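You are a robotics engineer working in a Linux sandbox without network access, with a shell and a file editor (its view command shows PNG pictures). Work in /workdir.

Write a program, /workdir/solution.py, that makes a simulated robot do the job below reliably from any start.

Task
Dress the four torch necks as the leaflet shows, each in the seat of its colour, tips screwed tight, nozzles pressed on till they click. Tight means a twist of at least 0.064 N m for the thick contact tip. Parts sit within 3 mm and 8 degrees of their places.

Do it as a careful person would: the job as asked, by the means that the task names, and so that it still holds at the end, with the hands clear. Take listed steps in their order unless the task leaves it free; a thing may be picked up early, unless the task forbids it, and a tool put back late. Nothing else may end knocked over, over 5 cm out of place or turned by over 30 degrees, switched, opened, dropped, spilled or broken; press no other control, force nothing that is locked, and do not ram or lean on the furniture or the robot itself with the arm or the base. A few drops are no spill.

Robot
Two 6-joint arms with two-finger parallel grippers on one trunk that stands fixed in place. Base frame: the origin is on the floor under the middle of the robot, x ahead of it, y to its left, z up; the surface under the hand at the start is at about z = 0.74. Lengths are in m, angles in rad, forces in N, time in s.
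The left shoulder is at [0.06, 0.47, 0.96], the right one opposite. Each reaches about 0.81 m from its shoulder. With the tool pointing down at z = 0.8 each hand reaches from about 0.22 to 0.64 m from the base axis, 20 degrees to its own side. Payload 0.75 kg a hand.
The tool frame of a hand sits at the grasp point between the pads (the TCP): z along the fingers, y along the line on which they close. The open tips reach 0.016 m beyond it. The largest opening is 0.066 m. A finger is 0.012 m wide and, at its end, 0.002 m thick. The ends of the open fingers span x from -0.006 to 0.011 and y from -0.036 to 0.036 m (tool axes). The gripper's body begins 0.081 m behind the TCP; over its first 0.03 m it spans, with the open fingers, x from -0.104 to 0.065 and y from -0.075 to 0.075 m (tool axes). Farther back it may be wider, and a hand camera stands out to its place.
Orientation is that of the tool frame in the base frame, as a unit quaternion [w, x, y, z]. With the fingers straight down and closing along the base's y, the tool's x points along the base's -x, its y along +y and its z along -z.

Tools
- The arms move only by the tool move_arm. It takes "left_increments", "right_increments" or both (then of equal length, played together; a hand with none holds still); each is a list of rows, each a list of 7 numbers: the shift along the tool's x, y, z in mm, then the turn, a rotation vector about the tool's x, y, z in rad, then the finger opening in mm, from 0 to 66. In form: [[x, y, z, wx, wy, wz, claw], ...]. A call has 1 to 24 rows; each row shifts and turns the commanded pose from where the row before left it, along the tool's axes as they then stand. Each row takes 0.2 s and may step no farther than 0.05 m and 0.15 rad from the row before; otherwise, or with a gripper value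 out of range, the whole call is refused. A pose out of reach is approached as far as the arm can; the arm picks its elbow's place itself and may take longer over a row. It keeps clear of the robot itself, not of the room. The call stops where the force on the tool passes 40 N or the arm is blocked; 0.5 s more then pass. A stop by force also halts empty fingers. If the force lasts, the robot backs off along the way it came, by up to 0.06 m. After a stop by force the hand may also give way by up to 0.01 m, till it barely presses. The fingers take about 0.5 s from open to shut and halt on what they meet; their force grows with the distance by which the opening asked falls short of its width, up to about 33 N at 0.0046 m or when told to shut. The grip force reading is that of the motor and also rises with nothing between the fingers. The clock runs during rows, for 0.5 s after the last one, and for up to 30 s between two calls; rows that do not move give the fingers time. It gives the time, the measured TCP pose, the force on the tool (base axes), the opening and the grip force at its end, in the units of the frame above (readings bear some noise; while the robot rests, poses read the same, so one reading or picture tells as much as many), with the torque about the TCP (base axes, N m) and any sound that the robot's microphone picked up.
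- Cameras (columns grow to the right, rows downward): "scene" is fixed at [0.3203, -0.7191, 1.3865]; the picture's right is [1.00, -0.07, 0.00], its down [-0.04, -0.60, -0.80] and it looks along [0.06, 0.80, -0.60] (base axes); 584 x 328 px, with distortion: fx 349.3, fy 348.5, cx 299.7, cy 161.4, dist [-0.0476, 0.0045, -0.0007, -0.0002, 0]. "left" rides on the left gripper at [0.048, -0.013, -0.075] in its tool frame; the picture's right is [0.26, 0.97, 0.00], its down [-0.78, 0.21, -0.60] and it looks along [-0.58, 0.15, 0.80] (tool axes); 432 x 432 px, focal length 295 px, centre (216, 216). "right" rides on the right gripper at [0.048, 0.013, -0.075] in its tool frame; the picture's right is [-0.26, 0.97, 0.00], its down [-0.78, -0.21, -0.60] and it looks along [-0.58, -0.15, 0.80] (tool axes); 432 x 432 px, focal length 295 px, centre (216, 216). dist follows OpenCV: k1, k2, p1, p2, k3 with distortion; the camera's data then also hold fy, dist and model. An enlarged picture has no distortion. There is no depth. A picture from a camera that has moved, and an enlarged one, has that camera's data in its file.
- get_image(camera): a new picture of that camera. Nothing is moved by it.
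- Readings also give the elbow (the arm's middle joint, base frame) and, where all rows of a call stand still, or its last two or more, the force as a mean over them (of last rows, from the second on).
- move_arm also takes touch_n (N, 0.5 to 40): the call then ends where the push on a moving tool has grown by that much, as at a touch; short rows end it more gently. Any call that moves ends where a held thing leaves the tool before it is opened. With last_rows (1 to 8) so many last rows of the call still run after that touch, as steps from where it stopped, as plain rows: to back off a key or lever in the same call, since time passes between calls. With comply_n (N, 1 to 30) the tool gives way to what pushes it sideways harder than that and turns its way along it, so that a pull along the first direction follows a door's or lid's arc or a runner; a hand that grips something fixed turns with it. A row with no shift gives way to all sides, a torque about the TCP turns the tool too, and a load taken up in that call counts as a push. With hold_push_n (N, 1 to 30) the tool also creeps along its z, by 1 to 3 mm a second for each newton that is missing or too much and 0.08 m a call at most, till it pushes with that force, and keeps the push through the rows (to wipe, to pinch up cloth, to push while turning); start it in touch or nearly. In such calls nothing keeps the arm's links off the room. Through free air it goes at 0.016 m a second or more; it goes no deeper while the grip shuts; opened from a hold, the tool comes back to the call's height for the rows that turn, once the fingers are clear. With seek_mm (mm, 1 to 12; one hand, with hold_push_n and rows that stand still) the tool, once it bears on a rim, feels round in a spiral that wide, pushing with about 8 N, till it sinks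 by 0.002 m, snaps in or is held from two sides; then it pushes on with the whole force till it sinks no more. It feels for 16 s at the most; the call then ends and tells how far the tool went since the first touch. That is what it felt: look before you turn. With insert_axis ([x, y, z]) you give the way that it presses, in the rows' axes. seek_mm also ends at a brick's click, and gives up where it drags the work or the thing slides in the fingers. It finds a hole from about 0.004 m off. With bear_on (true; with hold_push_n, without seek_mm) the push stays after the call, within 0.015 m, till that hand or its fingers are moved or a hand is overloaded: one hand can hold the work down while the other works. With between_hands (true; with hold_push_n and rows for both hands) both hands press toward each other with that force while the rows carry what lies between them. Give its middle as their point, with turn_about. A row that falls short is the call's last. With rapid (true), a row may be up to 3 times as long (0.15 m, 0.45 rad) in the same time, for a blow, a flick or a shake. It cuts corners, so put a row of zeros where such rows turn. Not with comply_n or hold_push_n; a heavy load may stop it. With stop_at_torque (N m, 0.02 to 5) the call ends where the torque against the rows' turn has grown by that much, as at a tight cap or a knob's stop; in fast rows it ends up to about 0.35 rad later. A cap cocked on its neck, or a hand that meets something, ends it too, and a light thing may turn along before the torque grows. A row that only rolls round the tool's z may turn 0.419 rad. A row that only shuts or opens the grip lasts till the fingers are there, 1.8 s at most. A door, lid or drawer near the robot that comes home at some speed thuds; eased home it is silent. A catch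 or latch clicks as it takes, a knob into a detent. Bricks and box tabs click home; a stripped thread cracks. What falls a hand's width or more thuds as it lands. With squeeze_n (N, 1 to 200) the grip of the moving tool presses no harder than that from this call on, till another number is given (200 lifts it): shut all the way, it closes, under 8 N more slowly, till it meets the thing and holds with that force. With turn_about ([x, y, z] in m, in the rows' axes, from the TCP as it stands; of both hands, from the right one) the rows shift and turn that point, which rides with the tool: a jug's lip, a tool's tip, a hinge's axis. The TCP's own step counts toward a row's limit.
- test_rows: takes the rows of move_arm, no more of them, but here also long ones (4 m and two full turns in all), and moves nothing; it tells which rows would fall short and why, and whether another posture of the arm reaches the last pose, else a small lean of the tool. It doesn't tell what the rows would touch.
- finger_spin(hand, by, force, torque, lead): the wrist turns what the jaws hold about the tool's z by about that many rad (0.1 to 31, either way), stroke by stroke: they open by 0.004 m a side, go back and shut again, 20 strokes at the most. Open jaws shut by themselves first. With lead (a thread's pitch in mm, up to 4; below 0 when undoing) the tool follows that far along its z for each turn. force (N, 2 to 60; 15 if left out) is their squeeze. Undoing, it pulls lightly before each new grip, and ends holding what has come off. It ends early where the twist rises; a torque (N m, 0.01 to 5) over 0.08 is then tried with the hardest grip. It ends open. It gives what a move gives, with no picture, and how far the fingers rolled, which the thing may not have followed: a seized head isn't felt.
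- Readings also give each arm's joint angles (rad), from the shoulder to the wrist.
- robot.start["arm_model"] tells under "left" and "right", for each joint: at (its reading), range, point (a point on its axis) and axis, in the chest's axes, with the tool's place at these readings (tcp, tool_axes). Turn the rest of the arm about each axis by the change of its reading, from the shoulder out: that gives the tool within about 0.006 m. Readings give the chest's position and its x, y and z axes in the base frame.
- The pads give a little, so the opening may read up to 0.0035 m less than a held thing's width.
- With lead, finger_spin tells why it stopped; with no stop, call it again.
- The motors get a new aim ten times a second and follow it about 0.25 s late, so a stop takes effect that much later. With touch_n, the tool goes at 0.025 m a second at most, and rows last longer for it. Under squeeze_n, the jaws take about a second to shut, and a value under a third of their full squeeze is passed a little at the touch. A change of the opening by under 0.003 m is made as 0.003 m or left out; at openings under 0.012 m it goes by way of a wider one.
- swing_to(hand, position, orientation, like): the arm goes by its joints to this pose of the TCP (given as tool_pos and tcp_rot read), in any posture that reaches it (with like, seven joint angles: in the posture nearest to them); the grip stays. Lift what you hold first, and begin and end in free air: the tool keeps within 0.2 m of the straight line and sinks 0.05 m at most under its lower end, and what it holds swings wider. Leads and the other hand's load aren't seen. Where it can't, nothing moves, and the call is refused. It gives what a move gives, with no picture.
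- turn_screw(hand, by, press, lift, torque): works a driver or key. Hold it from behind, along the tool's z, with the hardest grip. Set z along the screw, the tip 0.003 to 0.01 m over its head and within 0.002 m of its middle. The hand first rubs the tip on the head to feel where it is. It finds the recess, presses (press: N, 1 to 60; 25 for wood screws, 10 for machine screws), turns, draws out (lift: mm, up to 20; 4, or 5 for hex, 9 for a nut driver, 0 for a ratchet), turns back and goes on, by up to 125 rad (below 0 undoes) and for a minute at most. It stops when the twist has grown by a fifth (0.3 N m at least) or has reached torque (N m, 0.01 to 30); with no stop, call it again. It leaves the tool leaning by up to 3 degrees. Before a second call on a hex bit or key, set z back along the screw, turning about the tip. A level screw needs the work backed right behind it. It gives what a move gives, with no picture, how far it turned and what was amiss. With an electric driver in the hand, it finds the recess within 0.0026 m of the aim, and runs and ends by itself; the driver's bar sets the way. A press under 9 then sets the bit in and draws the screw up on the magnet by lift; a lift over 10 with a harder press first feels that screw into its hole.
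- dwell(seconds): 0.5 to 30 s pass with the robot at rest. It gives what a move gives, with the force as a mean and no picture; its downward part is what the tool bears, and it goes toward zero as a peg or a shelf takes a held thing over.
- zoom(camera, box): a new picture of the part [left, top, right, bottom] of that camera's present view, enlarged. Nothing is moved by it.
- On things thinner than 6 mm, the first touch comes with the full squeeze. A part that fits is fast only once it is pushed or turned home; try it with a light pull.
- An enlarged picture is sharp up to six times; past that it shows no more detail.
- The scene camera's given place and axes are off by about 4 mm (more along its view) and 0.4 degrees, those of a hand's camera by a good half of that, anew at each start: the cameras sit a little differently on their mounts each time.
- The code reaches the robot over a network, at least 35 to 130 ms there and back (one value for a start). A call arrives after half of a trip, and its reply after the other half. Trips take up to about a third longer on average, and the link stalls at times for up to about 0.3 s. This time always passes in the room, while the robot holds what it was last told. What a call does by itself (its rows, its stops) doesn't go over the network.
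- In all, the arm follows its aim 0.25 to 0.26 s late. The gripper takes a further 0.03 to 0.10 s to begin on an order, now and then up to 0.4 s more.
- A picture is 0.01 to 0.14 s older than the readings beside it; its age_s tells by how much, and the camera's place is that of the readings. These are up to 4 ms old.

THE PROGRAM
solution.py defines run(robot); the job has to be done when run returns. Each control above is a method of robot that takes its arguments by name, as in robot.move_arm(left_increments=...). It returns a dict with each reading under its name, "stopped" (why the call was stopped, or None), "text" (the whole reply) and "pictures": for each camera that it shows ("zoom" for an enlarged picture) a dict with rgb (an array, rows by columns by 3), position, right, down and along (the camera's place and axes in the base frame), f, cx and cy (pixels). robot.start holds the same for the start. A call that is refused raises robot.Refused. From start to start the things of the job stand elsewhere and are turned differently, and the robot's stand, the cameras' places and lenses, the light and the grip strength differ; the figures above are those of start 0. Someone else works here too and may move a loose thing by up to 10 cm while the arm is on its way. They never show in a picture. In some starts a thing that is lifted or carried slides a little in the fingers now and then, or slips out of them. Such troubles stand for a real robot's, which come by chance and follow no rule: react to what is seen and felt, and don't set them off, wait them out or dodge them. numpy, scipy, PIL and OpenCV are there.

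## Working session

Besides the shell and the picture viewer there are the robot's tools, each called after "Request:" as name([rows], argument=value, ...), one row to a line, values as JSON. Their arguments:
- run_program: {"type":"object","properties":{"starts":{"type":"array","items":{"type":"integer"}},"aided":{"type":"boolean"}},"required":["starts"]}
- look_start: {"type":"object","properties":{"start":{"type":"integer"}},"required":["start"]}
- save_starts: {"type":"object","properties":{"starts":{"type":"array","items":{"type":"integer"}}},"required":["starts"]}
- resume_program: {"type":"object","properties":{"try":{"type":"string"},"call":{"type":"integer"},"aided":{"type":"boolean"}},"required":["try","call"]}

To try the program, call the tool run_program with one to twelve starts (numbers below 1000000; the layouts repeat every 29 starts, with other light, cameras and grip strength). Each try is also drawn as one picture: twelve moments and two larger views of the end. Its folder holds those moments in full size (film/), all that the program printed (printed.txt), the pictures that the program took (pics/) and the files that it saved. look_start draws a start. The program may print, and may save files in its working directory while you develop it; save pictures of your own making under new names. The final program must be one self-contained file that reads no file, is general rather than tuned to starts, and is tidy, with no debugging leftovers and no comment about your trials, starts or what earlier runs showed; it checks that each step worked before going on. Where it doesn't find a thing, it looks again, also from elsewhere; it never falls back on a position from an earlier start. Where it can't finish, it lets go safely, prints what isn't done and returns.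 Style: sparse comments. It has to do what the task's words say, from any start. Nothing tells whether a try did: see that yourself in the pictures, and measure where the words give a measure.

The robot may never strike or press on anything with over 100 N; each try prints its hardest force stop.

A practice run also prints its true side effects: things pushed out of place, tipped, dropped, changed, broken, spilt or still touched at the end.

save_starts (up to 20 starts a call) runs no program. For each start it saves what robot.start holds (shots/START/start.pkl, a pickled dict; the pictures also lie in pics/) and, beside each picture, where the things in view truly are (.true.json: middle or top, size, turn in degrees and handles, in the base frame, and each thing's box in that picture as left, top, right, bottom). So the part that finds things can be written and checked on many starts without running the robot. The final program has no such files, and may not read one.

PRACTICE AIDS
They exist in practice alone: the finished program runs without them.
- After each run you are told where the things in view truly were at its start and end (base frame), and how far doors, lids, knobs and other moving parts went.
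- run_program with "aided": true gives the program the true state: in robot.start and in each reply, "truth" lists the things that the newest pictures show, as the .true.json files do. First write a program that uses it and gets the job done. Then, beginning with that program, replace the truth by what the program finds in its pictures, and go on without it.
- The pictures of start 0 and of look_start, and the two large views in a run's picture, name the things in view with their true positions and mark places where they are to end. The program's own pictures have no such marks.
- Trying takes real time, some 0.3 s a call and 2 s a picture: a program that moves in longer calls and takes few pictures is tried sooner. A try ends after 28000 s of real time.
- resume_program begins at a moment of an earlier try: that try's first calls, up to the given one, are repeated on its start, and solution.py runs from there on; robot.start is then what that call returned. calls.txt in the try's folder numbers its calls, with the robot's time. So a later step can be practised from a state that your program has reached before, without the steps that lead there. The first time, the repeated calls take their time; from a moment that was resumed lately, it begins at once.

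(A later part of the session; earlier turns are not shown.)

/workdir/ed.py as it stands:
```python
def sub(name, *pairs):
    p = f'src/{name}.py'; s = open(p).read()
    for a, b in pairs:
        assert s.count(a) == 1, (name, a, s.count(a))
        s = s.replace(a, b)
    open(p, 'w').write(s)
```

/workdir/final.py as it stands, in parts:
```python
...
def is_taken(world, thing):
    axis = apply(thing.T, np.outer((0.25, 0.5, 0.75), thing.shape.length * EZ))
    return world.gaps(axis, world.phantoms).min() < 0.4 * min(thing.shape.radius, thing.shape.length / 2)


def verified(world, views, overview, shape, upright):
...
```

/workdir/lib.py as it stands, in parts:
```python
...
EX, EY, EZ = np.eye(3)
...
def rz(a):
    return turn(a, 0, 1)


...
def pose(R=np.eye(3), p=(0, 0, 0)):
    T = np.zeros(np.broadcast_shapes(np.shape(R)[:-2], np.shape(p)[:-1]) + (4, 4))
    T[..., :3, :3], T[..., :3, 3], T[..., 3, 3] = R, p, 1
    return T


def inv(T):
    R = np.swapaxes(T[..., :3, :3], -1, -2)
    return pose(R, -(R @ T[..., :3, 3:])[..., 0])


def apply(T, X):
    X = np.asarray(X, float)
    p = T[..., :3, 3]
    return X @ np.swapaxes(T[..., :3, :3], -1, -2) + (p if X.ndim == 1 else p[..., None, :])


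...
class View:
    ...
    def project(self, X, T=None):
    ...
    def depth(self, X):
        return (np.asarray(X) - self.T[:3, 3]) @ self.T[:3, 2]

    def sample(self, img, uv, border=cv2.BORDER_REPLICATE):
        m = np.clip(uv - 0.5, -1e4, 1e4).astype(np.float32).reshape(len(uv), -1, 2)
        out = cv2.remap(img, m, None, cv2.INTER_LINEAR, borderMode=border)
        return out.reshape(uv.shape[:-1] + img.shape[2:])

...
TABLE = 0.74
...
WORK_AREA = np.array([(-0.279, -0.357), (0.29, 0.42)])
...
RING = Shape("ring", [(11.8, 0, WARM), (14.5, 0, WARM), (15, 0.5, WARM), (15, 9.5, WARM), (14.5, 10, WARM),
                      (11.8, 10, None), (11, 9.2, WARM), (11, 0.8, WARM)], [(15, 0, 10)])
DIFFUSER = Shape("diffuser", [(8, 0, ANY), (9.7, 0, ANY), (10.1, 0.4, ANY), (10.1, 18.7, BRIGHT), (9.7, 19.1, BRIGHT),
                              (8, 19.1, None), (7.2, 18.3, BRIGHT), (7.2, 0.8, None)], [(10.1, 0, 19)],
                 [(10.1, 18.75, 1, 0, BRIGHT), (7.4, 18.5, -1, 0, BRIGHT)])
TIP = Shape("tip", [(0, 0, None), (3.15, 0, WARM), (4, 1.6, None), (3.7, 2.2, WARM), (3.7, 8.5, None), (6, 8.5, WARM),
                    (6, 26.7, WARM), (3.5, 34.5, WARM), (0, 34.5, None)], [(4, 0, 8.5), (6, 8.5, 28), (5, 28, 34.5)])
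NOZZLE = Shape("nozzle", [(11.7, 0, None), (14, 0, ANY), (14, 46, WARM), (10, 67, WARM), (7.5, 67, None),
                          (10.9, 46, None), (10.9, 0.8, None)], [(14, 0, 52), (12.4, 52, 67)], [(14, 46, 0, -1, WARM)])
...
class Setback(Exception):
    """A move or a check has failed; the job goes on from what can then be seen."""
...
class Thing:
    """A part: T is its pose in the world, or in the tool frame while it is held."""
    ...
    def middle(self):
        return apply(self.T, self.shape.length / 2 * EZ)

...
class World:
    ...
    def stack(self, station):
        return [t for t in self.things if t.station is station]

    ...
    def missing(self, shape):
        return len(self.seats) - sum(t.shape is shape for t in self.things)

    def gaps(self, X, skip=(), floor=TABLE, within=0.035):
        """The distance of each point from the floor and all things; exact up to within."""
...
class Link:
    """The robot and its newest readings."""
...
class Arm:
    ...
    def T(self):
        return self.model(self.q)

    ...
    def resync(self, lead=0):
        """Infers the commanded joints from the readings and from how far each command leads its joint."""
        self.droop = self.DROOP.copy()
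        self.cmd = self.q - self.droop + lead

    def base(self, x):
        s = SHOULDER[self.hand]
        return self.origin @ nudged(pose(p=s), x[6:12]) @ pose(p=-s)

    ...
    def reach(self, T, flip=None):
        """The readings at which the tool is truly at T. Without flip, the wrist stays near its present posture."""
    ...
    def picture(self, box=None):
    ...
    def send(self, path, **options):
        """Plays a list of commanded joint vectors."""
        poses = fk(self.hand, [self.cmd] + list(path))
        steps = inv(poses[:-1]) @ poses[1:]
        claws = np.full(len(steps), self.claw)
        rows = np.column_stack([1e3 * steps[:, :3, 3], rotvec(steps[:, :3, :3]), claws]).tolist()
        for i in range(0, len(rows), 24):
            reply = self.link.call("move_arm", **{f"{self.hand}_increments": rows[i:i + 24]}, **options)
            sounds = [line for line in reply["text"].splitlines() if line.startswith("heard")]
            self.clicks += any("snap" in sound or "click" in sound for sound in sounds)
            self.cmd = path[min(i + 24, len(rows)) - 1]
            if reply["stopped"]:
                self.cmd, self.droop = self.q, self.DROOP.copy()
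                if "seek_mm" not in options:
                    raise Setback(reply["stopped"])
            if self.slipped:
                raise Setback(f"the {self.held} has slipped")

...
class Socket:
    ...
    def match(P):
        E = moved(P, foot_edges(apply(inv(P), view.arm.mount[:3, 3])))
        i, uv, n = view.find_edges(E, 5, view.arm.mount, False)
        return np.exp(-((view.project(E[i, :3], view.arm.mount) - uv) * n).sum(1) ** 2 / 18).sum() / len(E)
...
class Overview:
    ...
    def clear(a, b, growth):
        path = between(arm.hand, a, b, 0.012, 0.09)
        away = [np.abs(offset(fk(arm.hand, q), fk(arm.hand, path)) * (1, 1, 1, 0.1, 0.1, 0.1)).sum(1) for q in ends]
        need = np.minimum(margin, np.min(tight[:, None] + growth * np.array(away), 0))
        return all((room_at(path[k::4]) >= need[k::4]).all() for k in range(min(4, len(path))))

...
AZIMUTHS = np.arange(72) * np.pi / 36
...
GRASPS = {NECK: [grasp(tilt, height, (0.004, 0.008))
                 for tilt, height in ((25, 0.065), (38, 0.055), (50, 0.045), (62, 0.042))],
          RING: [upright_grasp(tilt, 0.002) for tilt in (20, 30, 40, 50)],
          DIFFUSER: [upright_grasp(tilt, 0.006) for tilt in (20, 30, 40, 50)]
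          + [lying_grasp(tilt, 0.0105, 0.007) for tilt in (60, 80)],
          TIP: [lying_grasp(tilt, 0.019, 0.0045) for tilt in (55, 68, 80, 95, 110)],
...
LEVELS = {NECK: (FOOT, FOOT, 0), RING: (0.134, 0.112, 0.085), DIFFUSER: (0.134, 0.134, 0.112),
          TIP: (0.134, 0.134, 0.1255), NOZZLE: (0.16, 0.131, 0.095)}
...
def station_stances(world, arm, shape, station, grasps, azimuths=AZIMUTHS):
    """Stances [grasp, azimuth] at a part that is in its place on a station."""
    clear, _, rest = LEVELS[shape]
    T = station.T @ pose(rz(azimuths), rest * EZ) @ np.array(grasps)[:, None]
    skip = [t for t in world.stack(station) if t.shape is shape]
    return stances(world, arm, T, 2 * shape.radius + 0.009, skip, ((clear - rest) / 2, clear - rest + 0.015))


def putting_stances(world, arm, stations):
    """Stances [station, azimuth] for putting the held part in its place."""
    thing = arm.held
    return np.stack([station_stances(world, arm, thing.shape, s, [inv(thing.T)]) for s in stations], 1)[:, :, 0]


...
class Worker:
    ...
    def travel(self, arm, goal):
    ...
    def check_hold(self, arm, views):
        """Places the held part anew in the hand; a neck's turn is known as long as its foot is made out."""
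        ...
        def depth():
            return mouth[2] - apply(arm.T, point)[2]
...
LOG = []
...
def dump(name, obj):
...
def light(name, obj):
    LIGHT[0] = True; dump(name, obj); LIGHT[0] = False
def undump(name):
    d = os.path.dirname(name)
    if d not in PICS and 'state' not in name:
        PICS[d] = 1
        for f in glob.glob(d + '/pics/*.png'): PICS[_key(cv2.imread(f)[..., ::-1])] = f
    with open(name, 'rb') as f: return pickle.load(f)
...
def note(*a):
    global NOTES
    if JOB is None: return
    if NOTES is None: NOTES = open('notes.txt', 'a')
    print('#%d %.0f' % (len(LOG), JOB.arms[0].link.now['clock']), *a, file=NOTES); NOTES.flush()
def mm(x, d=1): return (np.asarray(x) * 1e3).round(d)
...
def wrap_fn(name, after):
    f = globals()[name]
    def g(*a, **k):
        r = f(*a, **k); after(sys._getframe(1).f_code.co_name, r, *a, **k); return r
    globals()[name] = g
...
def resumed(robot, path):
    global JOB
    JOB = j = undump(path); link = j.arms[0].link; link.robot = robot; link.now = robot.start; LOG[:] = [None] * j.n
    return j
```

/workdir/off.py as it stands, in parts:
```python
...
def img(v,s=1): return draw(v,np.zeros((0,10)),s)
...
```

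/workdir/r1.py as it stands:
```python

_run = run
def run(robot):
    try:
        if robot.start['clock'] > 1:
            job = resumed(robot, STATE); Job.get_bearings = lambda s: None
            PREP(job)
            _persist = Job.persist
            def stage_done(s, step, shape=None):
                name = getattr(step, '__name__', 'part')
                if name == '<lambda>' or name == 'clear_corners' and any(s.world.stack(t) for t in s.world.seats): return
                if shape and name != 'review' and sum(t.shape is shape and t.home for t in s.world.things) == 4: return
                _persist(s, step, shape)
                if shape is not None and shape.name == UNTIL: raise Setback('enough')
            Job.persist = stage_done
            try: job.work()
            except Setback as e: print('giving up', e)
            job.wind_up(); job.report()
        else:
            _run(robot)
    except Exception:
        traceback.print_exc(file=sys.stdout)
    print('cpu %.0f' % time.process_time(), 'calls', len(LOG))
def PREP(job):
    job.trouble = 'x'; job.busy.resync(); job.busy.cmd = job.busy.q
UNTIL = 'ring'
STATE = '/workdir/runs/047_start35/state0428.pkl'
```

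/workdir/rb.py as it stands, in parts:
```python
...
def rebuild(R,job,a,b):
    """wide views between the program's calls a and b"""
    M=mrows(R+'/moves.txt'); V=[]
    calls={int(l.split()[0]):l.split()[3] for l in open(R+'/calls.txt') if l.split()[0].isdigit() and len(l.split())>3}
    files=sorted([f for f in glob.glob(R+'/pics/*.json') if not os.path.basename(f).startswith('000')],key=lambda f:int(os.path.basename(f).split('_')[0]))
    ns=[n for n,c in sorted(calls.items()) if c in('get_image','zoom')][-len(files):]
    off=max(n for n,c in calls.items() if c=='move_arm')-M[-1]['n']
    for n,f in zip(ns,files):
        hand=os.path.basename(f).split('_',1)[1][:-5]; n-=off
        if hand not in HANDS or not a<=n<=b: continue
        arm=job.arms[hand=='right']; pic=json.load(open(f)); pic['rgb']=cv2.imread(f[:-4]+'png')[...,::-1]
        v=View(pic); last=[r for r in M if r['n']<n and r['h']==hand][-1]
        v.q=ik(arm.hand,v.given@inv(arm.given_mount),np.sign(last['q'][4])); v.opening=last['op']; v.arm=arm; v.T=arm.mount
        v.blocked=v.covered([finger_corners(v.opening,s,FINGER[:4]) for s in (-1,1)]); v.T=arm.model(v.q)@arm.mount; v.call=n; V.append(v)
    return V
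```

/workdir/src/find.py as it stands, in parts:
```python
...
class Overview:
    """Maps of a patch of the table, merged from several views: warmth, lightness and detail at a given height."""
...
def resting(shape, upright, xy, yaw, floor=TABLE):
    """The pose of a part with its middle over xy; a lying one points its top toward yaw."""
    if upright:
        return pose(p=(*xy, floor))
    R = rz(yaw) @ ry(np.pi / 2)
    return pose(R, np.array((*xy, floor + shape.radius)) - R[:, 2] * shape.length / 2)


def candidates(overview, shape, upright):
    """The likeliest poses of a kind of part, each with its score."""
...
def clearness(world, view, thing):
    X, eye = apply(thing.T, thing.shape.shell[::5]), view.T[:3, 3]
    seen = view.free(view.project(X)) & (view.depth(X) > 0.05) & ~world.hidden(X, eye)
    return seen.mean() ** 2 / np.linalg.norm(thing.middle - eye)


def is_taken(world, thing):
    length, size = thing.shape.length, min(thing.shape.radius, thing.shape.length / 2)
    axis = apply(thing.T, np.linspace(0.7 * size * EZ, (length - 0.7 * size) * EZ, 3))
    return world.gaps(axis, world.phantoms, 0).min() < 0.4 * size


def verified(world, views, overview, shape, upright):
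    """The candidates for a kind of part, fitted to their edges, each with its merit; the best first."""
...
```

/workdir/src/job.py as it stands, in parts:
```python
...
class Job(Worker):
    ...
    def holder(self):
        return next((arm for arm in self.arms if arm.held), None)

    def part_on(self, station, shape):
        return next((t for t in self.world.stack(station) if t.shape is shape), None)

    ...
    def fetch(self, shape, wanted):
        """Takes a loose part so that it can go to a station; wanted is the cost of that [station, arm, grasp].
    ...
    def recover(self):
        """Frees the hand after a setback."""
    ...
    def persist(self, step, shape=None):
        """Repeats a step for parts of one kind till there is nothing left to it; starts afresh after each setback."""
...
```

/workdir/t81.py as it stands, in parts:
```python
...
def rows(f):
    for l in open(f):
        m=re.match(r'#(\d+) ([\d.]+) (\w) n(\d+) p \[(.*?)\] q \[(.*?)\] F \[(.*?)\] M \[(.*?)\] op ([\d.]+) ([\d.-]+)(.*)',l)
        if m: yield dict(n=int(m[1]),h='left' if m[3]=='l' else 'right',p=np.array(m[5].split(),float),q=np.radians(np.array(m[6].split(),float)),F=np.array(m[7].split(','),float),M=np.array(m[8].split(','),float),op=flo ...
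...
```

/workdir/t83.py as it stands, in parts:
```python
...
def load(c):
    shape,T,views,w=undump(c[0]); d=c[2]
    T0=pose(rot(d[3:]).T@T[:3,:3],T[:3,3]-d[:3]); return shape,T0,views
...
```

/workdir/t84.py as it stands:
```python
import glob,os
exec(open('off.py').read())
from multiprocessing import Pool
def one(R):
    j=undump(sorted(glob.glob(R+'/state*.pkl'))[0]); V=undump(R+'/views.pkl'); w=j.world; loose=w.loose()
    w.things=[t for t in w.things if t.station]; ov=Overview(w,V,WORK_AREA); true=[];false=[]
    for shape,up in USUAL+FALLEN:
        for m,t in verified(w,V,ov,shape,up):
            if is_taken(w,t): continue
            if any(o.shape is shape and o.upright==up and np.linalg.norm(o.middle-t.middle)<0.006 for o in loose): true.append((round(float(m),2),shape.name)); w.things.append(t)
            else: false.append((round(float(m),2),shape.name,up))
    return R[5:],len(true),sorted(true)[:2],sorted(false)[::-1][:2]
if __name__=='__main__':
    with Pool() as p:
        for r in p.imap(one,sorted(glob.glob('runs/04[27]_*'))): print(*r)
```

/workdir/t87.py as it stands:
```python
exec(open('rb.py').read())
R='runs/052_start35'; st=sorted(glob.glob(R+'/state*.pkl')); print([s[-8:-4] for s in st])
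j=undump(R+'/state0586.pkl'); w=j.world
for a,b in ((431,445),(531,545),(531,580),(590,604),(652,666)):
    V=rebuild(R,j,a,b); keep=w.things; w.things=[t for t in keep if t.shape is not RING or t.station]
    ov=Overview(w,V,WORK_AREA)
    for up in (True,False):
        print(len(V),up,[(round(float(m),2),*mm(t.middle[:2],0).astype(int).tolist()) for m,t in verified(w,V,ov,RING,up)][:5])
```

```bash
cd /workdir && python - <<'E'
from ed import sub
sub('find',
('''    length, size = thing.shape.length, min(thing.shape.radius, thing.shape.length / 2)
    axis = apply(thing.T, np.linspace(0.7 * size * EZ, (length - 0.7 * size) * EZ, 3))
    return world.gaps(axis, world.phantoms, 0).min() < 0.4 * size
''','''    axis = apply(thing.T, np.outer((0.25, 0.5, 0.75), thing.shape.length * EZ))
    axis[:, 2] = apply(thing.T, thing.shape.shell)[:, 2].min() + 0.006
    return world.gaps(axis, world.phantoms, 0).min() < 0.4 * min(thing.shape.radius, thing.shape.length / 2)
'''))
E
./mk r1.py; python t87.py; python t84.py | cut -c1-200 | awk '{print}' | head -30; ls t*.py | tr '\n' ' ' | tail -c 400; grep -l "drop" t*.py r*.py | head
```

```text
['0428', '0499', '0511', '0530', '0586', '0651', '0715', '0772', '0838', '0906', '0970']
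6 True [(1.68, -75, 348)]
6 False [(1.72, -123, 126), (1.12, -69, 347), (0.98, -84, 350)]
6 True []
6 False [(1.75, -124, 126)]
22 True []
22 False [(1.62, -124, 126)]
6 True []
6 False [(1.81, -125, 127)]
6 True []
6 False [(1.69, -124, 126)]
042_start12 15 [(0.96, 'nozzle'), (1.4, 'nozzle')] [(1.24, 'ring', False), (0.6, 'diffuser', False)]
042_start15 16 [(1.4, 'tip'), (1.47, 'tip')] [(0.63, 'diffuser', False), (0.6, 'diffuser', False)]
042_start17 16 [(1.19, 'diffuser'), (1.45, 'ring')] [(0.75, 'diffuser', False), (0.66, 'nozzle', False)]
042_start19 16 [(1.44, 'nozzle'), (1.44, 'tip')] [(0.82, 'diffuser', False), (0.81, 'diffuser', False)]
042_start29 16 [(1.34, 'nozzle'), (1.36, 'tip')] [(0.79, 'nozzle', False), (0.77, 'diffuser', False)]
042_start30 16 [(1.47, 'ring'), (1.48, 'nozzle')] [(0.75, 'diffuser', False), (0.67, 'nozzle', False)]
042_start33 16 [(1.28, 'nozzle'), (1.45, 'tip')] [(0.81, 'diffuser', False), (0.78, 'diffuser', False)]
042_start34 16 [(1.38, 'tip'), (1.42, 'nozzle')] [(0.76, 'nozzle', True), (0.75, 'nozzle', False)]
042_start36 16 [(1.28, 'nozzle'), (1.45, 'tip')] [(0.97, 'nozzle', False), (0.84, 'diffuser', False)]
042_start42 16 [(1.31, 'nozzle'), (1.37, 'tip')] [(0.79, 'diffuser', False), (0.77, 'diffuser', False)]
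042_start45 16 [(1.13, 'nozzle'), (1.31, 'nozzle')] [(1.17, 'nozzle', True), (0.67, 'nozzle', True)]
042_start6 16 [(1.43, 'nozzle'), (1.47, 'tip')] [(0.73, 'diffuser', False), (0.67, 'diffuser', False)]
047_start31 16 [(1.2, 'nozzle'), (1.45, 'tip')] [(0.78, 'diffuser', False), (0.75, 'diffuser', False)]
047_start32 16 [(1.46, 'tip'), (1.48, 'nozzle')] [(0.74, 'nozzle', True), (0.69, 'diffuser', False)]
047_start35 16 [(1.37, 'nozzle'), (1.42, 'nozzle')] [(0.74, 'diffuser', False), (0.69, 'diffuser', False)]
047_start37 16 [(1.26, 'nozzle'), (1.4, 'nozzle')] [(0.67, 'diffuser', False), (0.61, 'diffuser', False)]
047_start38 16 [(1.39, 'tip'), (1.44, 'nozzle')] [(0.82, 'diffuser', False), (0.8, 'diffuser', False)]
047_start39 16 [(1.54, 'nozzle'), (1.54, 'tip')] [(0.8, 'nozzle', True), (0.75, 'neck', False)]
047_start40 16 [(1.43, 'tip'), (1.45, 'nozzle')] [(0.79, 'diffuser', False), (0.73, 'diffuser', False)]
047_start41 16 [(1.37, 'tip'), (1.45, 'tip')] [(0.65, 'diffuser', False), (0.57, 'diffuser', False)]
047_start43 16 [(0.97, 'nozzle'), (1.43, 'ring')] [(0.86, 'nozzle', False), (0.86, 'nozzle', False)]
047_start44 16 [(1.39, 'tip'), (1.53, 'tip')] [(0.71, 'diffuser', False), (0.67, 'diffuser', False)]
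047_start46 16 [(1.32, 'nozzle'), (1.38, 'nozzle')] [(0.65, 'diffuser', False), (0.65, 'diffuser', False)]
047_start47 16 [(1.46, 'nozzle'), (1.49, 'tip')] [(0.85, 'nozzle', False), (0.64, 'diffuser', False)]
0.py t31.py t32.py t33.py t34.py t35.py t36.py t37.py t38.py t4.py t40.py t41.py t42.py t43.py t44.py t45.py t46.py t47.py t48.py t49.py t5.py t50.py t51.py t52.py t53.py t54.py t55.py t56.py t57.py t58.py t59.py t6.py t60.py t61.py t62.py t63.py t64.py t65.py t66.py t67.py t68.py t69.py t7.py t70.py t71.py t72.py t73.py t8.py t80.py t81.py t82.py t83.py t84.py t85.py t86.py t87.py t9.py tidy1.py 
```

```bash
cd /workdir && cat > r2.py <<'E'

DROP = [None]; SEEN = []; LOST = collections.Counter(); OTHERS = {}
_call2 = Link.call
def _dropping(self, name, **k):
    if DROP[0] is not None and name == 'move_arm':
        key = next(x for x in k if 'increments' in x); rows = k[key]
        for r in rows[max(int(DROP[0] * len(rows)), 1):]: r[6] = min(r[6] + DROP[1], 66)
        rows += [[0] * 6 + [rows[-1][6]]] * min(2, 24 - len(rows))
        r = _call2(self, name, **k); DROP[0] = None
        raise Setback('dropped on purpose')
    r = _call2(self, name, **k)
    if name == 'get_image' and 'truth' in r: SEEN.append(r['truth'])
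    return r
Link.call = _dropping
World.missing = lambda s, shape: 4 - LOST[shape] - sum(t.shape is shape for t in s.things)
_loose = World.loose
def odd(world, shape):
    P = _loose(world, shape)
    return max(P, key=lambda t: min([np.linalg.norm(t.middle - p) for p in OTHERS[shape]] + [1]), default=None)
World.loose = lambda s, shape=None: [odd(s, shape)] if shape in OTHERS and _loose(s, shape) else _loose(s, shape)
def campaign(job, rng, shapes, n):
    w = job.world
    for shape in shapes:
        OTHERS.clear(); parts = _loose(w, shape)
        for k in range(n):
            if not _loose(w, shape): break
            if shape not in OTHERS:
                parts = _loose(w, shape); OTHERS[shape] = [t.middle for t in parts[1:]]
            seats = [s for s in w.seats if not job.part_on(s, shape)]; seat = seats[rng.integers(len(seats))]
            wanted = np.array([[station_stances(w, a, shape, seat, GRASPS[shape], AZIMUTHS[::2])[0].min(-1) for a in job.arms]])
            n0 = len(LOG)
            def step():
                if job.holder(): return False
                job.fetch(shape, wanted); return True
            try: job.persist(step, shape)
            except Setback as e:
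                t = odd(w, shape); print('  CANNOT TAKE', shape.name, e, t and mm(t.middle, 0), '#%d' % n0); job.recover()
                if job.holder(): return
                OTHERS.clear(); break
            arm = job.holder(); job.check_hold(arm, [arm.picture()])
            costs, flips = putting_stances(w, arm, [seat]); j = costs[0].argmin()
            goal = arm.reach(seat.T @ pose(rz(AZIMUTHS[j]), (LEVELS[shape][0] + 0.015) * EZ) @ inv(arm.held.T), flips[0, j]) if costs.min() < 50 else arm.rest
            DROP[:] = rng.uniform(0.05, 1), arm.width * 1e3 + 8; f = DROP[0]
            try: job.travel(arm, goal)
            except Setback: pass
            arm.held = None; arm.claw = DROP[1]; arm.cmd = arm.q; arm.resync(); job.trouble = None; job.stale = True; SEEN.clear(); n1 = len(LOG)
            note('DROPPED', shape.name)
            before = [t for t in w.things if t.station]
            try: job.persist(lambda: False)
            except Setback as e: print('  survey failed', e)
            t = next((t for t in w.things if t.station and t not in before), None) or (odd(w, shape) if not w.missing(shape) else None)
            true = {}
            for L in SEEN:
                for e in L if isinstance(L, list) else L.get('things', []):
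                    if shape.name in str(e.get('name', '')):
                        p = apply(arm.base(arm.errors), np.array(e['middle'])); p[2] = e['middle'][2]
                        if min([np.linalg.norm((p - o)[:2]) for o in OTHERS[shape]] + [1]) > 0.02: true[tuple(mm(p, 0).astype(int).tolist())] = 1
            print('%s #%d take %d survey %d at %.2f ->' % (shape.name, n1, n1 - n0, len(LOG) - n1, f), t and (t.station or '', mm(t.middle, 0), round(t.T[2, 2], 2)), 'true', list(true)[-2:])
            if t is None:
                LOST[shape] += 1; del OTHERS[shape]; w.phantoms = []
            elif t.station: del OTHERS[shape]
def run(robot):
    try:
        job = resumed(robot, STATE)
        campaign(job, np.random.default_rng(SEED), SHAPES, N)
    except Exception:
        traceback.print_exc(file=sys.stdout)
SEED, N, SHAPES = 1, 6, [RING, DIFFUSER, TIP, NOZZLE]
STATE = ''
E
for r in runs/047_start3[1278] runs/047_start4[06]; do echo $r $(grep -m1 -n "TAKE ring\|PUT ring" $r/notes.txt | head -1 | cut -c1-30) $(grep "confirm.*neck" $r/notes.txt | tail -1 | cut -c1-30); done; ls shots/0/pics | head; python -c "
import json,glob;print(str(json.load(open(glob.glob('shots/0/pics/*scene*true.json')[0])))[:500])"
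```

```text
runs/047_start31 106:#289 479 TAKE ring [-181. #289 479 confirm white neck
runs/047_start32 105:#280 408 TAKE ring [-69. 1 #280 408 confirm blue neck 0
runs/047_start37 30:#73 145 TAKE ring [ 69. 67 #325 557 confirm white neck
runs/047_start38 118:#302 595 TAKE ring [-208. #302 595 confirm red neck 0.
runs/047_start40 30:#72 135 TAKE ring [ 95. 121 #292 444 confirm red neck 0.
runs/047_start46 30:#74 150 TAKE ring [ 82. 83 #322 587 confirm red neck 0.
000_left.json
000_left.png
000_left.true.json
000_right.json
000_right.png
000_right.true.json
000_scene.json
000_scene.png
000_scene.true.json
{'time_s': 0.0, 'things': [{'name': 'white torch neck', 'centre': [0.5, 0.265, 0.811], 'size': [0.028, 0.028, 0.134], 'yaw': -70.0, 'tilt': 0, 'foot_top_z': [0.744, 0.878], 'box': [329, 100, 339, 134]}, {'name': 'insulator ring', 'centre': [0.629, 0.141, 0.745], 'size': [0.03, 0.03, 0.01], 'yaw': 88.0, 'tilt': 0, 'foot_top_z': [0.74, 0.75], 'box': [374, 153, 384, 161]}, {'name': 'gas diffuser', 'centre': [0.594, -0.113, 0.749], 'size': [0.02, 0.02, 0.019], 'yaw': -132.0, 'tilt': 0, 'foot_top_z':
```

```bash
cd /workdir && python - <<'E'
s=open('r2.py').read()
a=s.index("            true = {}"); b=s.index("            print('%s #%d take")
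s=s[:a]+'''            true = {}; E = [e for L in SEEN for e in (L if isinstance(L, list) else L.get('things', []))]
            NECKS.update({e['name'].split()[0]: complex(*e['centre'][:2]) for e in E if 'neck' in e['name']})
            A, B = (NECKS[w.seats[i].colour] for i in (0, 3))
            for e in E:
                if shape.name in e['name']:
                    z = (complex(*e['centre'][:2]) - (A + B) / 2) / ((A - B) / abs(A - B)) * 1j; p = np.array((z.real, z.imag, e['centre'][2]))
                    if min([np.linalg.norm((p - o)[:2]) for o in OTHERS[shape] + [x.middle for x in before if x.shape is shape]] + [1]) > 0.008: true[(*mm(p, 0).astype(int).tolist(), e.get('tilt'))] = 1
'''+s[b:]
s=s.replace("OTHERS = {}\n","OTHERS = {}; NECKS = {}\n",1)
s=s.replace("STATE = ''","STATE = '/workdir/runs/047_start31/state0289.pkl'")
open('r2.py','w').write(s)
E
./mk r2.py; ls runs/047_start31/state0289.pkl
```

```text
runs/047_start31/state0289.pkl
```

Request:
resume_program(try="047_start31", call=289, aided=true)

```text
start 31: the program ran to its end; ended at 4262 s after 2000 calls; force stops 1, the hardest at 40 N; side effects: none; picture: runs/053_start31/film.png
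truly, at the start (base frame, m): white torch neck middle [0.45, 0.265, 0.811], turned -70.0 degrees; insulator ring middle [0.294, 0.054, 0.745], turned 19.0 degrees; gas diffuser middle [0.309, -0.252, 0.749], turned -55.0 degrees; blue torch neck middle [0.31, 0.265, 0.811], turned -125.0 degrees; insulator ring middle [0.415, 0.007, 0.745], turned -100.0 degrees; gas diffuser middle [0.325, -0.311, 0.749], turned 38.0 degrees; red torch neck middle [0.52, 0.265, 0.811], turned -30.0 degrees; insulator ring middle [0.432, 0.202, 0.745], turned -157.0 degrees; gas diffuser middle [0.412, 0.071, 0.749], turned 173.0 degrees; green torch neck middle [0.38, 0.265, 0.811], turned -90.0 degrees; insulator ring middle [0.265, -0.097, 0.745], turned -54.0 degrees; gas diffuser middle [0.266, -0.047, 0.749], turned -13.0 degrees; thick contact tip middle [0.595, 0.282, 0.746], turned -159.0 degrees; wide gas nozzle middle [0.571, -0.047, 0.754], turned -93.0 degrees; thick contact tip middle [0.569, -0.208, 0.746], turned -33.0 degrees; wide gas nozzle middle [0.274, -0.183, 0.754], turned -88.0 degrees
truly, at the end (base frame, m): white torch neck middle [0.475, 0.128, 0.819], turned -90.0 degrees; insulator ring middle [0.551, 0.18, 0.745], turned -158.0 degrees; gas diffuser middle [0.804, -0.344, 0.75], turned 15.0 degrees; blue torch neck middle [0.475, 0.056, 0.819], turned 90.0 degrees; insulator ring middle [0.481, -0.372, 0.745], turned -36.0 degrees; gas diffuser middle [0.523, -0.029, 0.75], turned 125.0 degrees; red torch neck middle [0.475, -0.016, 0.819], turned 90.0 degrees; insulator ring middle [0.432, 0.202, 0.745], turned -157.0 degrees; gas diffuser middle [0.63, -0.038, 0.75], turned -1.0 degrees; green torch neck middle [0.475, -0.088, 0.819], turned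 90.0 degrees; insulator ring middle [0.236, -0.141, 0.745], turned -47.0 degrees; gas diffuser middle [0.249, 0.052, 0.75], turned 131.0 degrees; thick contact tip middle [0.595, 0.282, 0.746], turned -159.0 degrees; wide gas nozzle middle [0.332, -0.153, 0.754], turned -171.0 degrees; thick contact tip middle [0.579, -0.193, 0.746], turned 56.0 degrees; wide gas nozzle middle [0.274, -0.183, 0.754], turned -88.0 degrees
 745.]), np.float64(1.0)) true [(-26, -272, 745, 0)]
ring #388 take 14 survey 17 at 0.35 -> ('', array([  -4., -218.,  745.]), np.float64(1.0)) true [(-3, -218, 745, 0)]
ring #420 take 15 survey 70 at 0.45 -> (the red seat, array([  0., -36., 842.]), np.float64(1.0)) true [(6, -392, 745, 180)]
ring #501 take 11 survey 17 at 0.44 -> ('', array([-91., 201., 755.]), np.float64(0.0)) true [(-91, 202, 755, 90), (6, -392, 745, 180)]
ring #587 take 69 survey 17 at 0.57 -> ('', array([ 61.,  73., 745.]), np.float64(1.0)) true [(61, 73, 745, 180), (6, -392, 745, 180)]
diffuser #616 take 12 survey 67 at 0.77 -> ('', array([147., -55., 750.]), np.float64(0.0)) true [(155, -58, 750, 90)]
setback: the diffuser is not where it was seen
diffuser #768 take 85 survey 68 at 0.56 -> None true [(329, -364, 750, 90), (155, -58, 750, 90)]
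diffuser #850 take 14 survey 68 at 0.80 -> None true [(69, -236, 750, 90), (155, -58, 750, 90)]
diffuser #933 take 15 survey 67 at 0.34 -> ('', array([-114.,  -43.,  761.]), np.float64(1.0)) true [(155, -58, 750, 90), (-114, -43, 761, 0)]
diffuser #1016 take 16 survey 67 at 0.18 -> ('', array([-50., -34., 750.]), np.float64(0.0)) true [(155, -58, 750, 90), (-49, -34, 750, 90)]
diffuser #1121 take 38 survey 70 at 0.43 -> ('', array([-221.,   38.,  750.]), np.float64(0.0)) true [(155, -58, 750, 90), (-221, 38, 750, 90)]
tip #1207 take 16 survey 70 at 0.30 -> ('', array([-150.,   58.,  746.]), np.float64(0.0)) true []
tip #1294 take 17 survey 68 at 0.76 -> ('', array([-56.,  30., 746.]), np.float64(0.0)) true []
tip #1379 take 17 survey 67 at 0.51 -> ('', array([-177.,  123.,  746.]), np.float64(0.0)) true []
tip #1462 take 16 survey 69 at 0.98 -> ('', array([-186.,  126.,  746.]), np.float64(0.0)) true []
tip #1547 take 16 survey 69 at 0.74 -> ('', array([-85., -13., 746.]), np.float64(0.0)) true []
tip #1662 take 46 survey 70 at 0.56 -> ('', array([-82., -79., 746.]), np.float64(0.0)) true []
nozzle #1748 take 16 survey 69 at 0.20 -> ('', array([-253.,  -16.,  754.]), np.float64(0.0)) true []
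nozzle #1852 take 35 survey 83 at 0.97 -> None true []
nozzle #1945 take 10 survey 69 at 0.16 -> ('', array([  99., -146.,  754.]), np.float64(0.0)) true []
nozzle #2026 take 12 survey 69 at 0.64 -> ('', array([141.,  26., 754.]), np.float64(0.0)) true []
nozzle #2138 take 43 survey 69 at 0.63 -> ('', array([-220.,  -97.,  754.]), np.float64(0.0)) true []
nozzle #2219 take 12 survey 70 at 0.92 -> ('', array([-179.,   67.,  754.]), np.float64(0.0)) true []
```

```bash
cd /workdir && head -c 600 runs/053_start31/printed.txt; grep -n "confirm\|askew\|SETBACK" runs/053_start31/notes.txt | cut -c1-140 | head -40; grep "stopped" runs/053_start31/moves.txt | cut -c1-260
```

```text
ring #305 take 16 survey 17 at 0.95 -> ('', array([-71., -56., 755.]), np.float64(0.0)) true [(-71, -56, 755, 90)]
ring #357 take 35 survey 17 at 0.19 -> ('', array([ -25., -273.,  745.]), np.float64(1.0)) true [(-26, -272, 745, 0)]
ring #388 take 14 survey 17 at 0.35 -> ('', array([  -4., -218.,  745.]), np.float64(1.0)) true [(-3, -218, 745, 0)]
ring #420 take 15 survey 70 at 0.45 -> (the red seat, array([  0., -36., 842.]), np.float64(1.0)) true [(6, -392, 745, 180)]
ring #501 take 11 survey 17 at 0.44 -> ('', array([-91., 201., 755.]), np.float64(0.0)) true [(-91, 202, 755, 90), (6, -392, 5:#305 507 !! SETBACK dropped on purpose < _dropping send follow travel campaign
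20:#357 595 !! SETBACK dropped on purpose < _dropping send follow travel campaign
27:#388 646 !! SETBACK dropped on purpose < _dropping send follow travel campaign
34:#420 698 !! SETBACK dropped on purpose < _dropping send follow travel campaign
49:#490 807   confirm ring 0.49/176 proud 0.45 home True
55:#501 828 !! SETBACK dropped on purpose < _dropping send follow travel campaign
73:#587 973 !! SETBACK dropped on purpose < _dropping send follow travel campaign
81:#616 1025 !! SETBACK dropped on purpose < _dropping send follow travel campaign
88:#673 1125   askew diffuser 0.46/210 [-10.6   2.1 132. ]
90:#676 1130   askew diffuser 0.52/163 [  2.3  -3.7 129.3]
92:#680 1141   askew diffuser 0.55/188 [ -2.2  -3.5 133.6]
94:#683 1146   askew diffuser 0.33/144 [ -1.1  -2.7 112.9]
99:#685 1157 !! SETBACK the diffuser is not where it was seen < lose refit inspect fetch step
106:#744 1262   askew diffuser 0.44/204 [ -9.7   1.3 132.3]
108:#747 1267   askew diffuser 0.51/160 [  2.8  -2.4 131.8]
110:#751 1280   askew diffuser 0.46/214 [ -3.5  -1.7 112.3]
112:#754 1286   askew diffuser 0.45/216 [ -9.3   1.3 136.1]
118:#768 1321 !! SETBACK dropped on purpose < _dropping send follow travel campaign
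125:#826 1429   askew diffuser 0.40/188 [ -5.8   2.5 121. ]
127:#829 1434   askew diffuser 0.42/172 [ -0.7  -2.8 131. ]
129:#833 1445   askew diffuser 0.54/154 [  0.4   3.5 130.8]
131:#836 1451   askew diffuser 0.39/240 [ -1.   -2.6 111. ]
137:#850 1487 !! SETBACK dropped on purpose < _dropping send follow travel campaign
144:#908 1591   askew diffuser 0.59/70 [  4.8  -1.7 109.4]
146:#911 1597   askew diffuser 0.45/260 [-10.1   3.1 116.2]
148:#915 1609   askew diffuser 0.49/198 [  0.5   1.8 111.1]
150:#918 1614   askew diffuser 0.37/194 [ -1.   -2.5 133.4]
156:#933 1651 !! SETBACK dropped on purpose < _dropping send follow travel campaign
163:#990 1748   askew diffuser 0.48/126 [ 14.8  -4.4 104.6]
165:#993 1753   askew diffuser 0.50/170 [  1.4  -2.4 128.8]
167:#997 1764   askew diffuser 0.48/190 [  0.8   0.1 131.9]
169:#1000 1770   askew diffuser 0.36/236 [ -2.3  -6.9 113.7]
175:#1016 1803 !! SETBACK dropped on purpose < _dropping send follow travel campaign
182:#1073 1903   askew diffuser 0.43/192 [ -5.6  -0.2 135.1]
184:#1076 1907   askew diffuser 0.50/164 [  2.2  -1.3 127.4]
186:#1080 1918   askew diffuser 0.42/266 [ -1.6   0.9 133.3]
188:#1083 1924   askew diffuser 0.32/218 [ -2.   -5.1 112.8]
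206:#1121 1996 !! SETBACK dropped on purpose < _dropping send follow travel campaign
214:#1181 2108   askew diffuser 0.42/208 [ -8.5   1.1 134.2]
216:#1184 2112   askew diffuser 0.53/173 [  1.8  -2.  129.5]
```

```bash
cd /workdir && cat > t88.py <<'E'
import glob,re,collections,numpy as np
C=collections.defaultdict(list); U=collections.defaultdict(list)
for f in sorted(glob.glob('runs/0[45]*/notes.txt')):
    if int(f[5:8])<41: continue
    for l in open(f):
        m=re.match(r'#(\d+) \d+\s+(confirm|UNSEEN) (?:\w+ )?(neck|ring|diffuser|tip|nozzle) ([\d.]+)/(\d+)',l)
        if m: (C if m[2]=='confirm' else U)[m[3]].append((float(m[4]),int(m[5]),f[5:-10].replace('_start','_'),int(m[1])))
for k in C:
    s=np.array([c[0] for c in C[k]]); print(k,len(s),np.percentile(s,[1,3,10,50]).round(2)); print('  low',sorted(C[k])[:7]); print('  unseen',len(U[k]),sorted(U[k])[::-1][:6])
E
python t88.py
```

```text
neck 200 [0.61 0.67 0.71 0.86]
  low [(0.48, 622, '042_6', 292), (0.55, 535, '047_41', 199), (0.61, 877, '047_46', 219), (0.64, 947, '047_35', 354), (0.65, 949, '042_30', 507), (0.65, 974, '042_34', 327), (0.67, 863, '042_15', 220)]
  unseen 23 [(0.38, 659, '047_46', 252), (0.31, 861, '047_38', 232), (0.24, 805, '047_41', 346), (0.22, 734, '047_41', 429), (0.18, 821, '047_41', 506), (0.18, 676, '047_41', 514)]
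ring 150 [0.68 0.74 0.89 0.95]
  low [(0.49, 176, '053_31', 490), (0.66, 218, '047_35', 554), (0.7, 152, '050_35', 554), (0.71, 198, '047_35', 572), (0.74, 180, '050_35', 536), (0.75, 138, '042_12', 495), (0.76, 176, '047_35', 537)]
  unseen 48 [(0.51, 57, '052_35', 769), (0.47, 141, '050_35', 482), (0.46, 136, '053_31', 450), (0.44, 150, '053_31', 440), (0.44, 141, '053_31', 447), (0.43, 180, '052_35', 484)]
diffuser 136 [0.67 0.73 0.77 0.83]
  low [(0.66, 212, '042_45', 912), (0.66, 346, '041_12', 478), (0.7, 214, '047_31', 495), (0.73, 280, '042_6', 570), (0.73, 332, '042_12', 589), (0.74, 246, '042_36', 571), (0.74, 256, '047_38', 466)]
  unseen 38 [(0.38, 266, '053_31', 2193), (0.36, 274, '053_31', 1718), (0.34, 280, '053_31', 1177), (0.34, 270, '053_31', 2275), (0.34, 270, '053_31', 1432), (0.32, 402, '053_31', 2081)]
tip 781 [0.59 0.68 0.76 0.91]
  low [(0.47, 148, '047_38', 814), (0.51, 128, '047_38', 853), (0.54, 130, '047_38', 940), (0.54, 164, '042_34', 754), (0.56, 162, '047_47', 947), (0.58, 138, '041_17', 1003), (0.58, 172, '042_42', 1393)]
  unseen 13 [(1.0, 16, '041_17', 1184), (0.81, 36, '041_17', 1149), (0.77, 56, '041_17', 1216), (0.75, 40, '041_17', 1249), (0.73, 44, '041_17', 1281), (0.5, 20, '041_17', 1321)]
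nozzle 265 [0.52 0.63 0.7  0.84]
  low [(0.5, 500, '041_9', 1393), (0.51, 496, '041_11', 1347), (0.51, 500, '041_15', 1900), (0.52, 498, '041_11', 1385), (0.56, 442, '041_8', 1559), (0.56, 498, '041_8', 1533), (0.6, 441, '041_8', 1556)]
  unseen 5 [(0.46, 502, '041_8', 1530), (0.45, 504, '041_9', 1390), (0.44, 500, '041_8', 1536), (0.43, 394, '041_8', 1527), (0.42, 504, '041_8', 1539)]
```

```bash
cd /workdir && python - <<'E'
from ed import sub
sub('skills',('if share < 0.47 or share * count < 60:','if share < {RING: 0.6, DIFFUSER: 0.53}.get(shape, 0.47) or share * count < 60:'))
sub('dev',
("""lambda s, *a: a and dump('views.pkl', list(a[0])), lambda s, r, *a: note('SURVEY',""","""lambda s, *a: a and dump('views.pkl', list(a[0])), lambda s, r, *a: light('s%04d.pkl' % len(LOG), (s.world, SV[:])) or note('SURVEY',"""),
("wrap_fn('fit_askew', _askew);","SV = []\ndef _fp(who, r, world, views, needed): SV[:] = views\nwrap_fn('find_parts', _fp); wrap_fn('fit_askew', _askew);"))
E
sed -i 's/World.missing = lambda s, shape: 4 - LOST\[shape\] - sum(t.shape is shape for t in s.things)/World.missing = lambda s, shape: max(4 - LOST[shape] - sum(t.shape is shape for t in s.things), 0)/' r2.py; ./mk r2.py
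cat > t89.py <<'E'
exec(open('rb.py').read())
R='runs/053_start31'; j=undump('runs/047_start31/state0289.pkl')
def show(n,a,b,shape,up,X,row):
    w=undump(sorted(f for f in glob.glob(R+'/f*.pkl') if int(f.split('/f')[1][:4])<=n)[-1])[3]; j.world=w
    V=rebuild(R,j,a,b); w.things=[t for t in w.things if np.linalg.norm(t.middle-X)>0.02]
    ov=Overview(w,V,WORK_AREA)
    print(len(V),[(round(float(s),2),*mm(apply(T,shape.length/2*EZ)[:2],0).astype(int).tolist()) for s,T in candidates(ov,shape,up)])
    print([(round(float(m),2),*mm(t.middle[:2],0).astype(int).tolist()) for m,t in verified(w,V,ov,shape,up)][:5])
    t=Thing(shape,resting(shape,up,X[:2],0)); best=sorted(V,key=lambda v:-clearness(w,v,t))[:4]; ims=[]
    for v in best:
        u=v.project(X); im=cv2.copyMakeBorder(img(v),60,60,60,60,0); x,y=np.clip(u,0,431).astype(int); ims.append(cv2.resize(im[y:y+120,x:x+120],None,fx=2.2,fy=2.2,interpolation=cv2.INTER_CUBIC))
    return np.hstack(ims)
rows=[show(918,851,905,DIFFUSER,False,np.array((.069,-.236,.75)),0),show(683,617,670,DIFFUSER,False,np.array((.155,-.058,.75)),0)]
cv2.imwrite('v/a.jpg',np.vstack(rows))
E
python t89.py; grep -n "^#18[5-9][0-9]\|^#19[0-3][0-9]" runs/053_start31/notes.txt | grep -v "locate" | cut -c1-120 | tail -22
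```

```text
24 [(0.78, -208, -67), (0.61, 147, -54), (0.56, 263, -348), (0.56, 72, -237), (0.53, -139, -205), (0.53, -232, 90), (0.51, -202, -232), (0.49, 71, -129), (0.44, -268, -348), (0.41, 195, -352), (0.4, 158, -352), (0.39, 123, -352)]
[(0.81, 72, -237), (0.76, 263, -348), (0.69, 147, -54), (0.56, -268, -348), (0.49, 123, -352)]
24 [(0.76, -210, -67), (0.73, -165, -274), (0.61, 149, -55), (0.57, -148, -330), (0.54, -234, 89), (0.52, -202, -231), (0.51, -139, -205), (0.49, 212, -351), (0.45, -70, -348), (0.45, 95, -351), (0.45, -39, -348), (0.45, 147, -351)]
[(0.85, 149, -55), (0.62, 212, -351), (0.6, -70, -348), (0.56, 95, -351), (0.55, -39, -348)]
398:#1850 3400   width 26.4
399:#1851 3400   hand nozzle 0.70/230 [ -1.2   0.6   0.9   0.8 -10.7   9.5] 
400:#1852 3406 !! SETBACK dropped on purpose < _dropping send follow travel campaign
401:#1852 3406 DROPPED nozzle
403:#1874 3451   UNSEEN diffuser 0.23/336 proud 0.0 home False
405:#1907 3505   UNSEEN diffuser 0.28/268 proud 0.0 home False
407:#1911 3513   askew diffuser 0.42/188 [ -9.8   2.1 121. ]
409:#1914 3518   askew diffuser 0.40/266 [ -5.2   0.1 127.3]
411:#1918 3528   askew diffuser 0.45/204 [ -3.6  -1.7 112.5]
413:#1921 3533   askew diffuser 0.49/208 [-10.5  -3.1 136.2]
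415:#1925 3543   askew nozzle 0.37/494 [ -5.8   2.5 116.6]
417:#1928 3551   askew nozzle 0.68/498 [  0.2  -0.1 104.2]
419:#1932 3567   askew nozzle 0.47/414 [ -0.3   0.2 123. ]
421:#1935 3576   askew nozzle 0.34/436 [  3.4   1.3 134.4]
422:#1935 3576 SURVEY [('r', -210, -117), ('r', -43, 182), ('r', 61, 73), ('n', 87, -156), ('n', -201, -203), ('n', -142
423:#1935 3576 TAKE nozzle [  87. -156.  754.] right cost 0.0 tilt 8 az 3 op 35 skew 0.0 q [34 61 48  0 64 84]
424:#1937 3595   table nozzle 0.60/251 [  2.1   0.1 -70.8]
```

View /workdir/v/a.jpg

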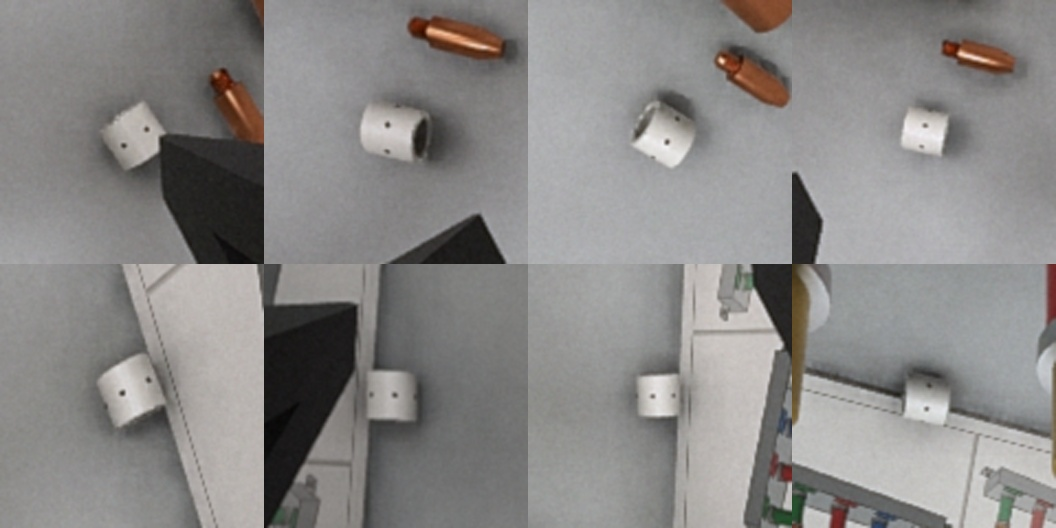

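```bash
cd /workdir && cat > t90.py <<'E'
exec(open('rb.py').read())
R='runs/053_start31'; j=undump('runs/047_start31/state0289.pkl'); V=rebuild(R,j,851,905)
xy=np.stack(np.meshgrid(np.arange(-0.36,0.42,0.0012),np.arange(-0.56,0.56,0.0012),indexing='ij'),-1); X=np.dstack([xy,np.full(xy.shape[:2],TABLE+0.003)])
tot=np.zeros(X.shape[:2]+(4,),np.float32)
for v in V:
    d=v.T[:3,3]-X; wt=(d[...,2]**2/(d**2).sum(-1))**8*(v.depth(X)>0.05)
    L=(np.dstack([v.rgb,np.ones((v.h,v.w))])*(1-v.blocked)[...,None]).astype('f4'); tot+=v.sample(L,v.project(X),cv2.BORDER_CONSTANT)*wt[...,None].astype('f4')
im=np.clip(tot[...,:3]/(tot[...,3:]+1e-9),0,255).astype('u1')[...,::-1].copy()
p=lambda x,y:(int((y+0.56)/0.0012),int((x+0.36)/0.0012))
cv2.rectangle(im,p(*WORK_AREA[0]),p(*WORK_AREA[1]),(0,255,0))
for y in (-0.44,0.46): cv2.line(im,p(-0.36,y),p(0.42,y),(0,0,255))
cv2.imwrite('v/a.jpg',im[::-1,::-1])
E
python t90.py
```

```text
(no output)
```

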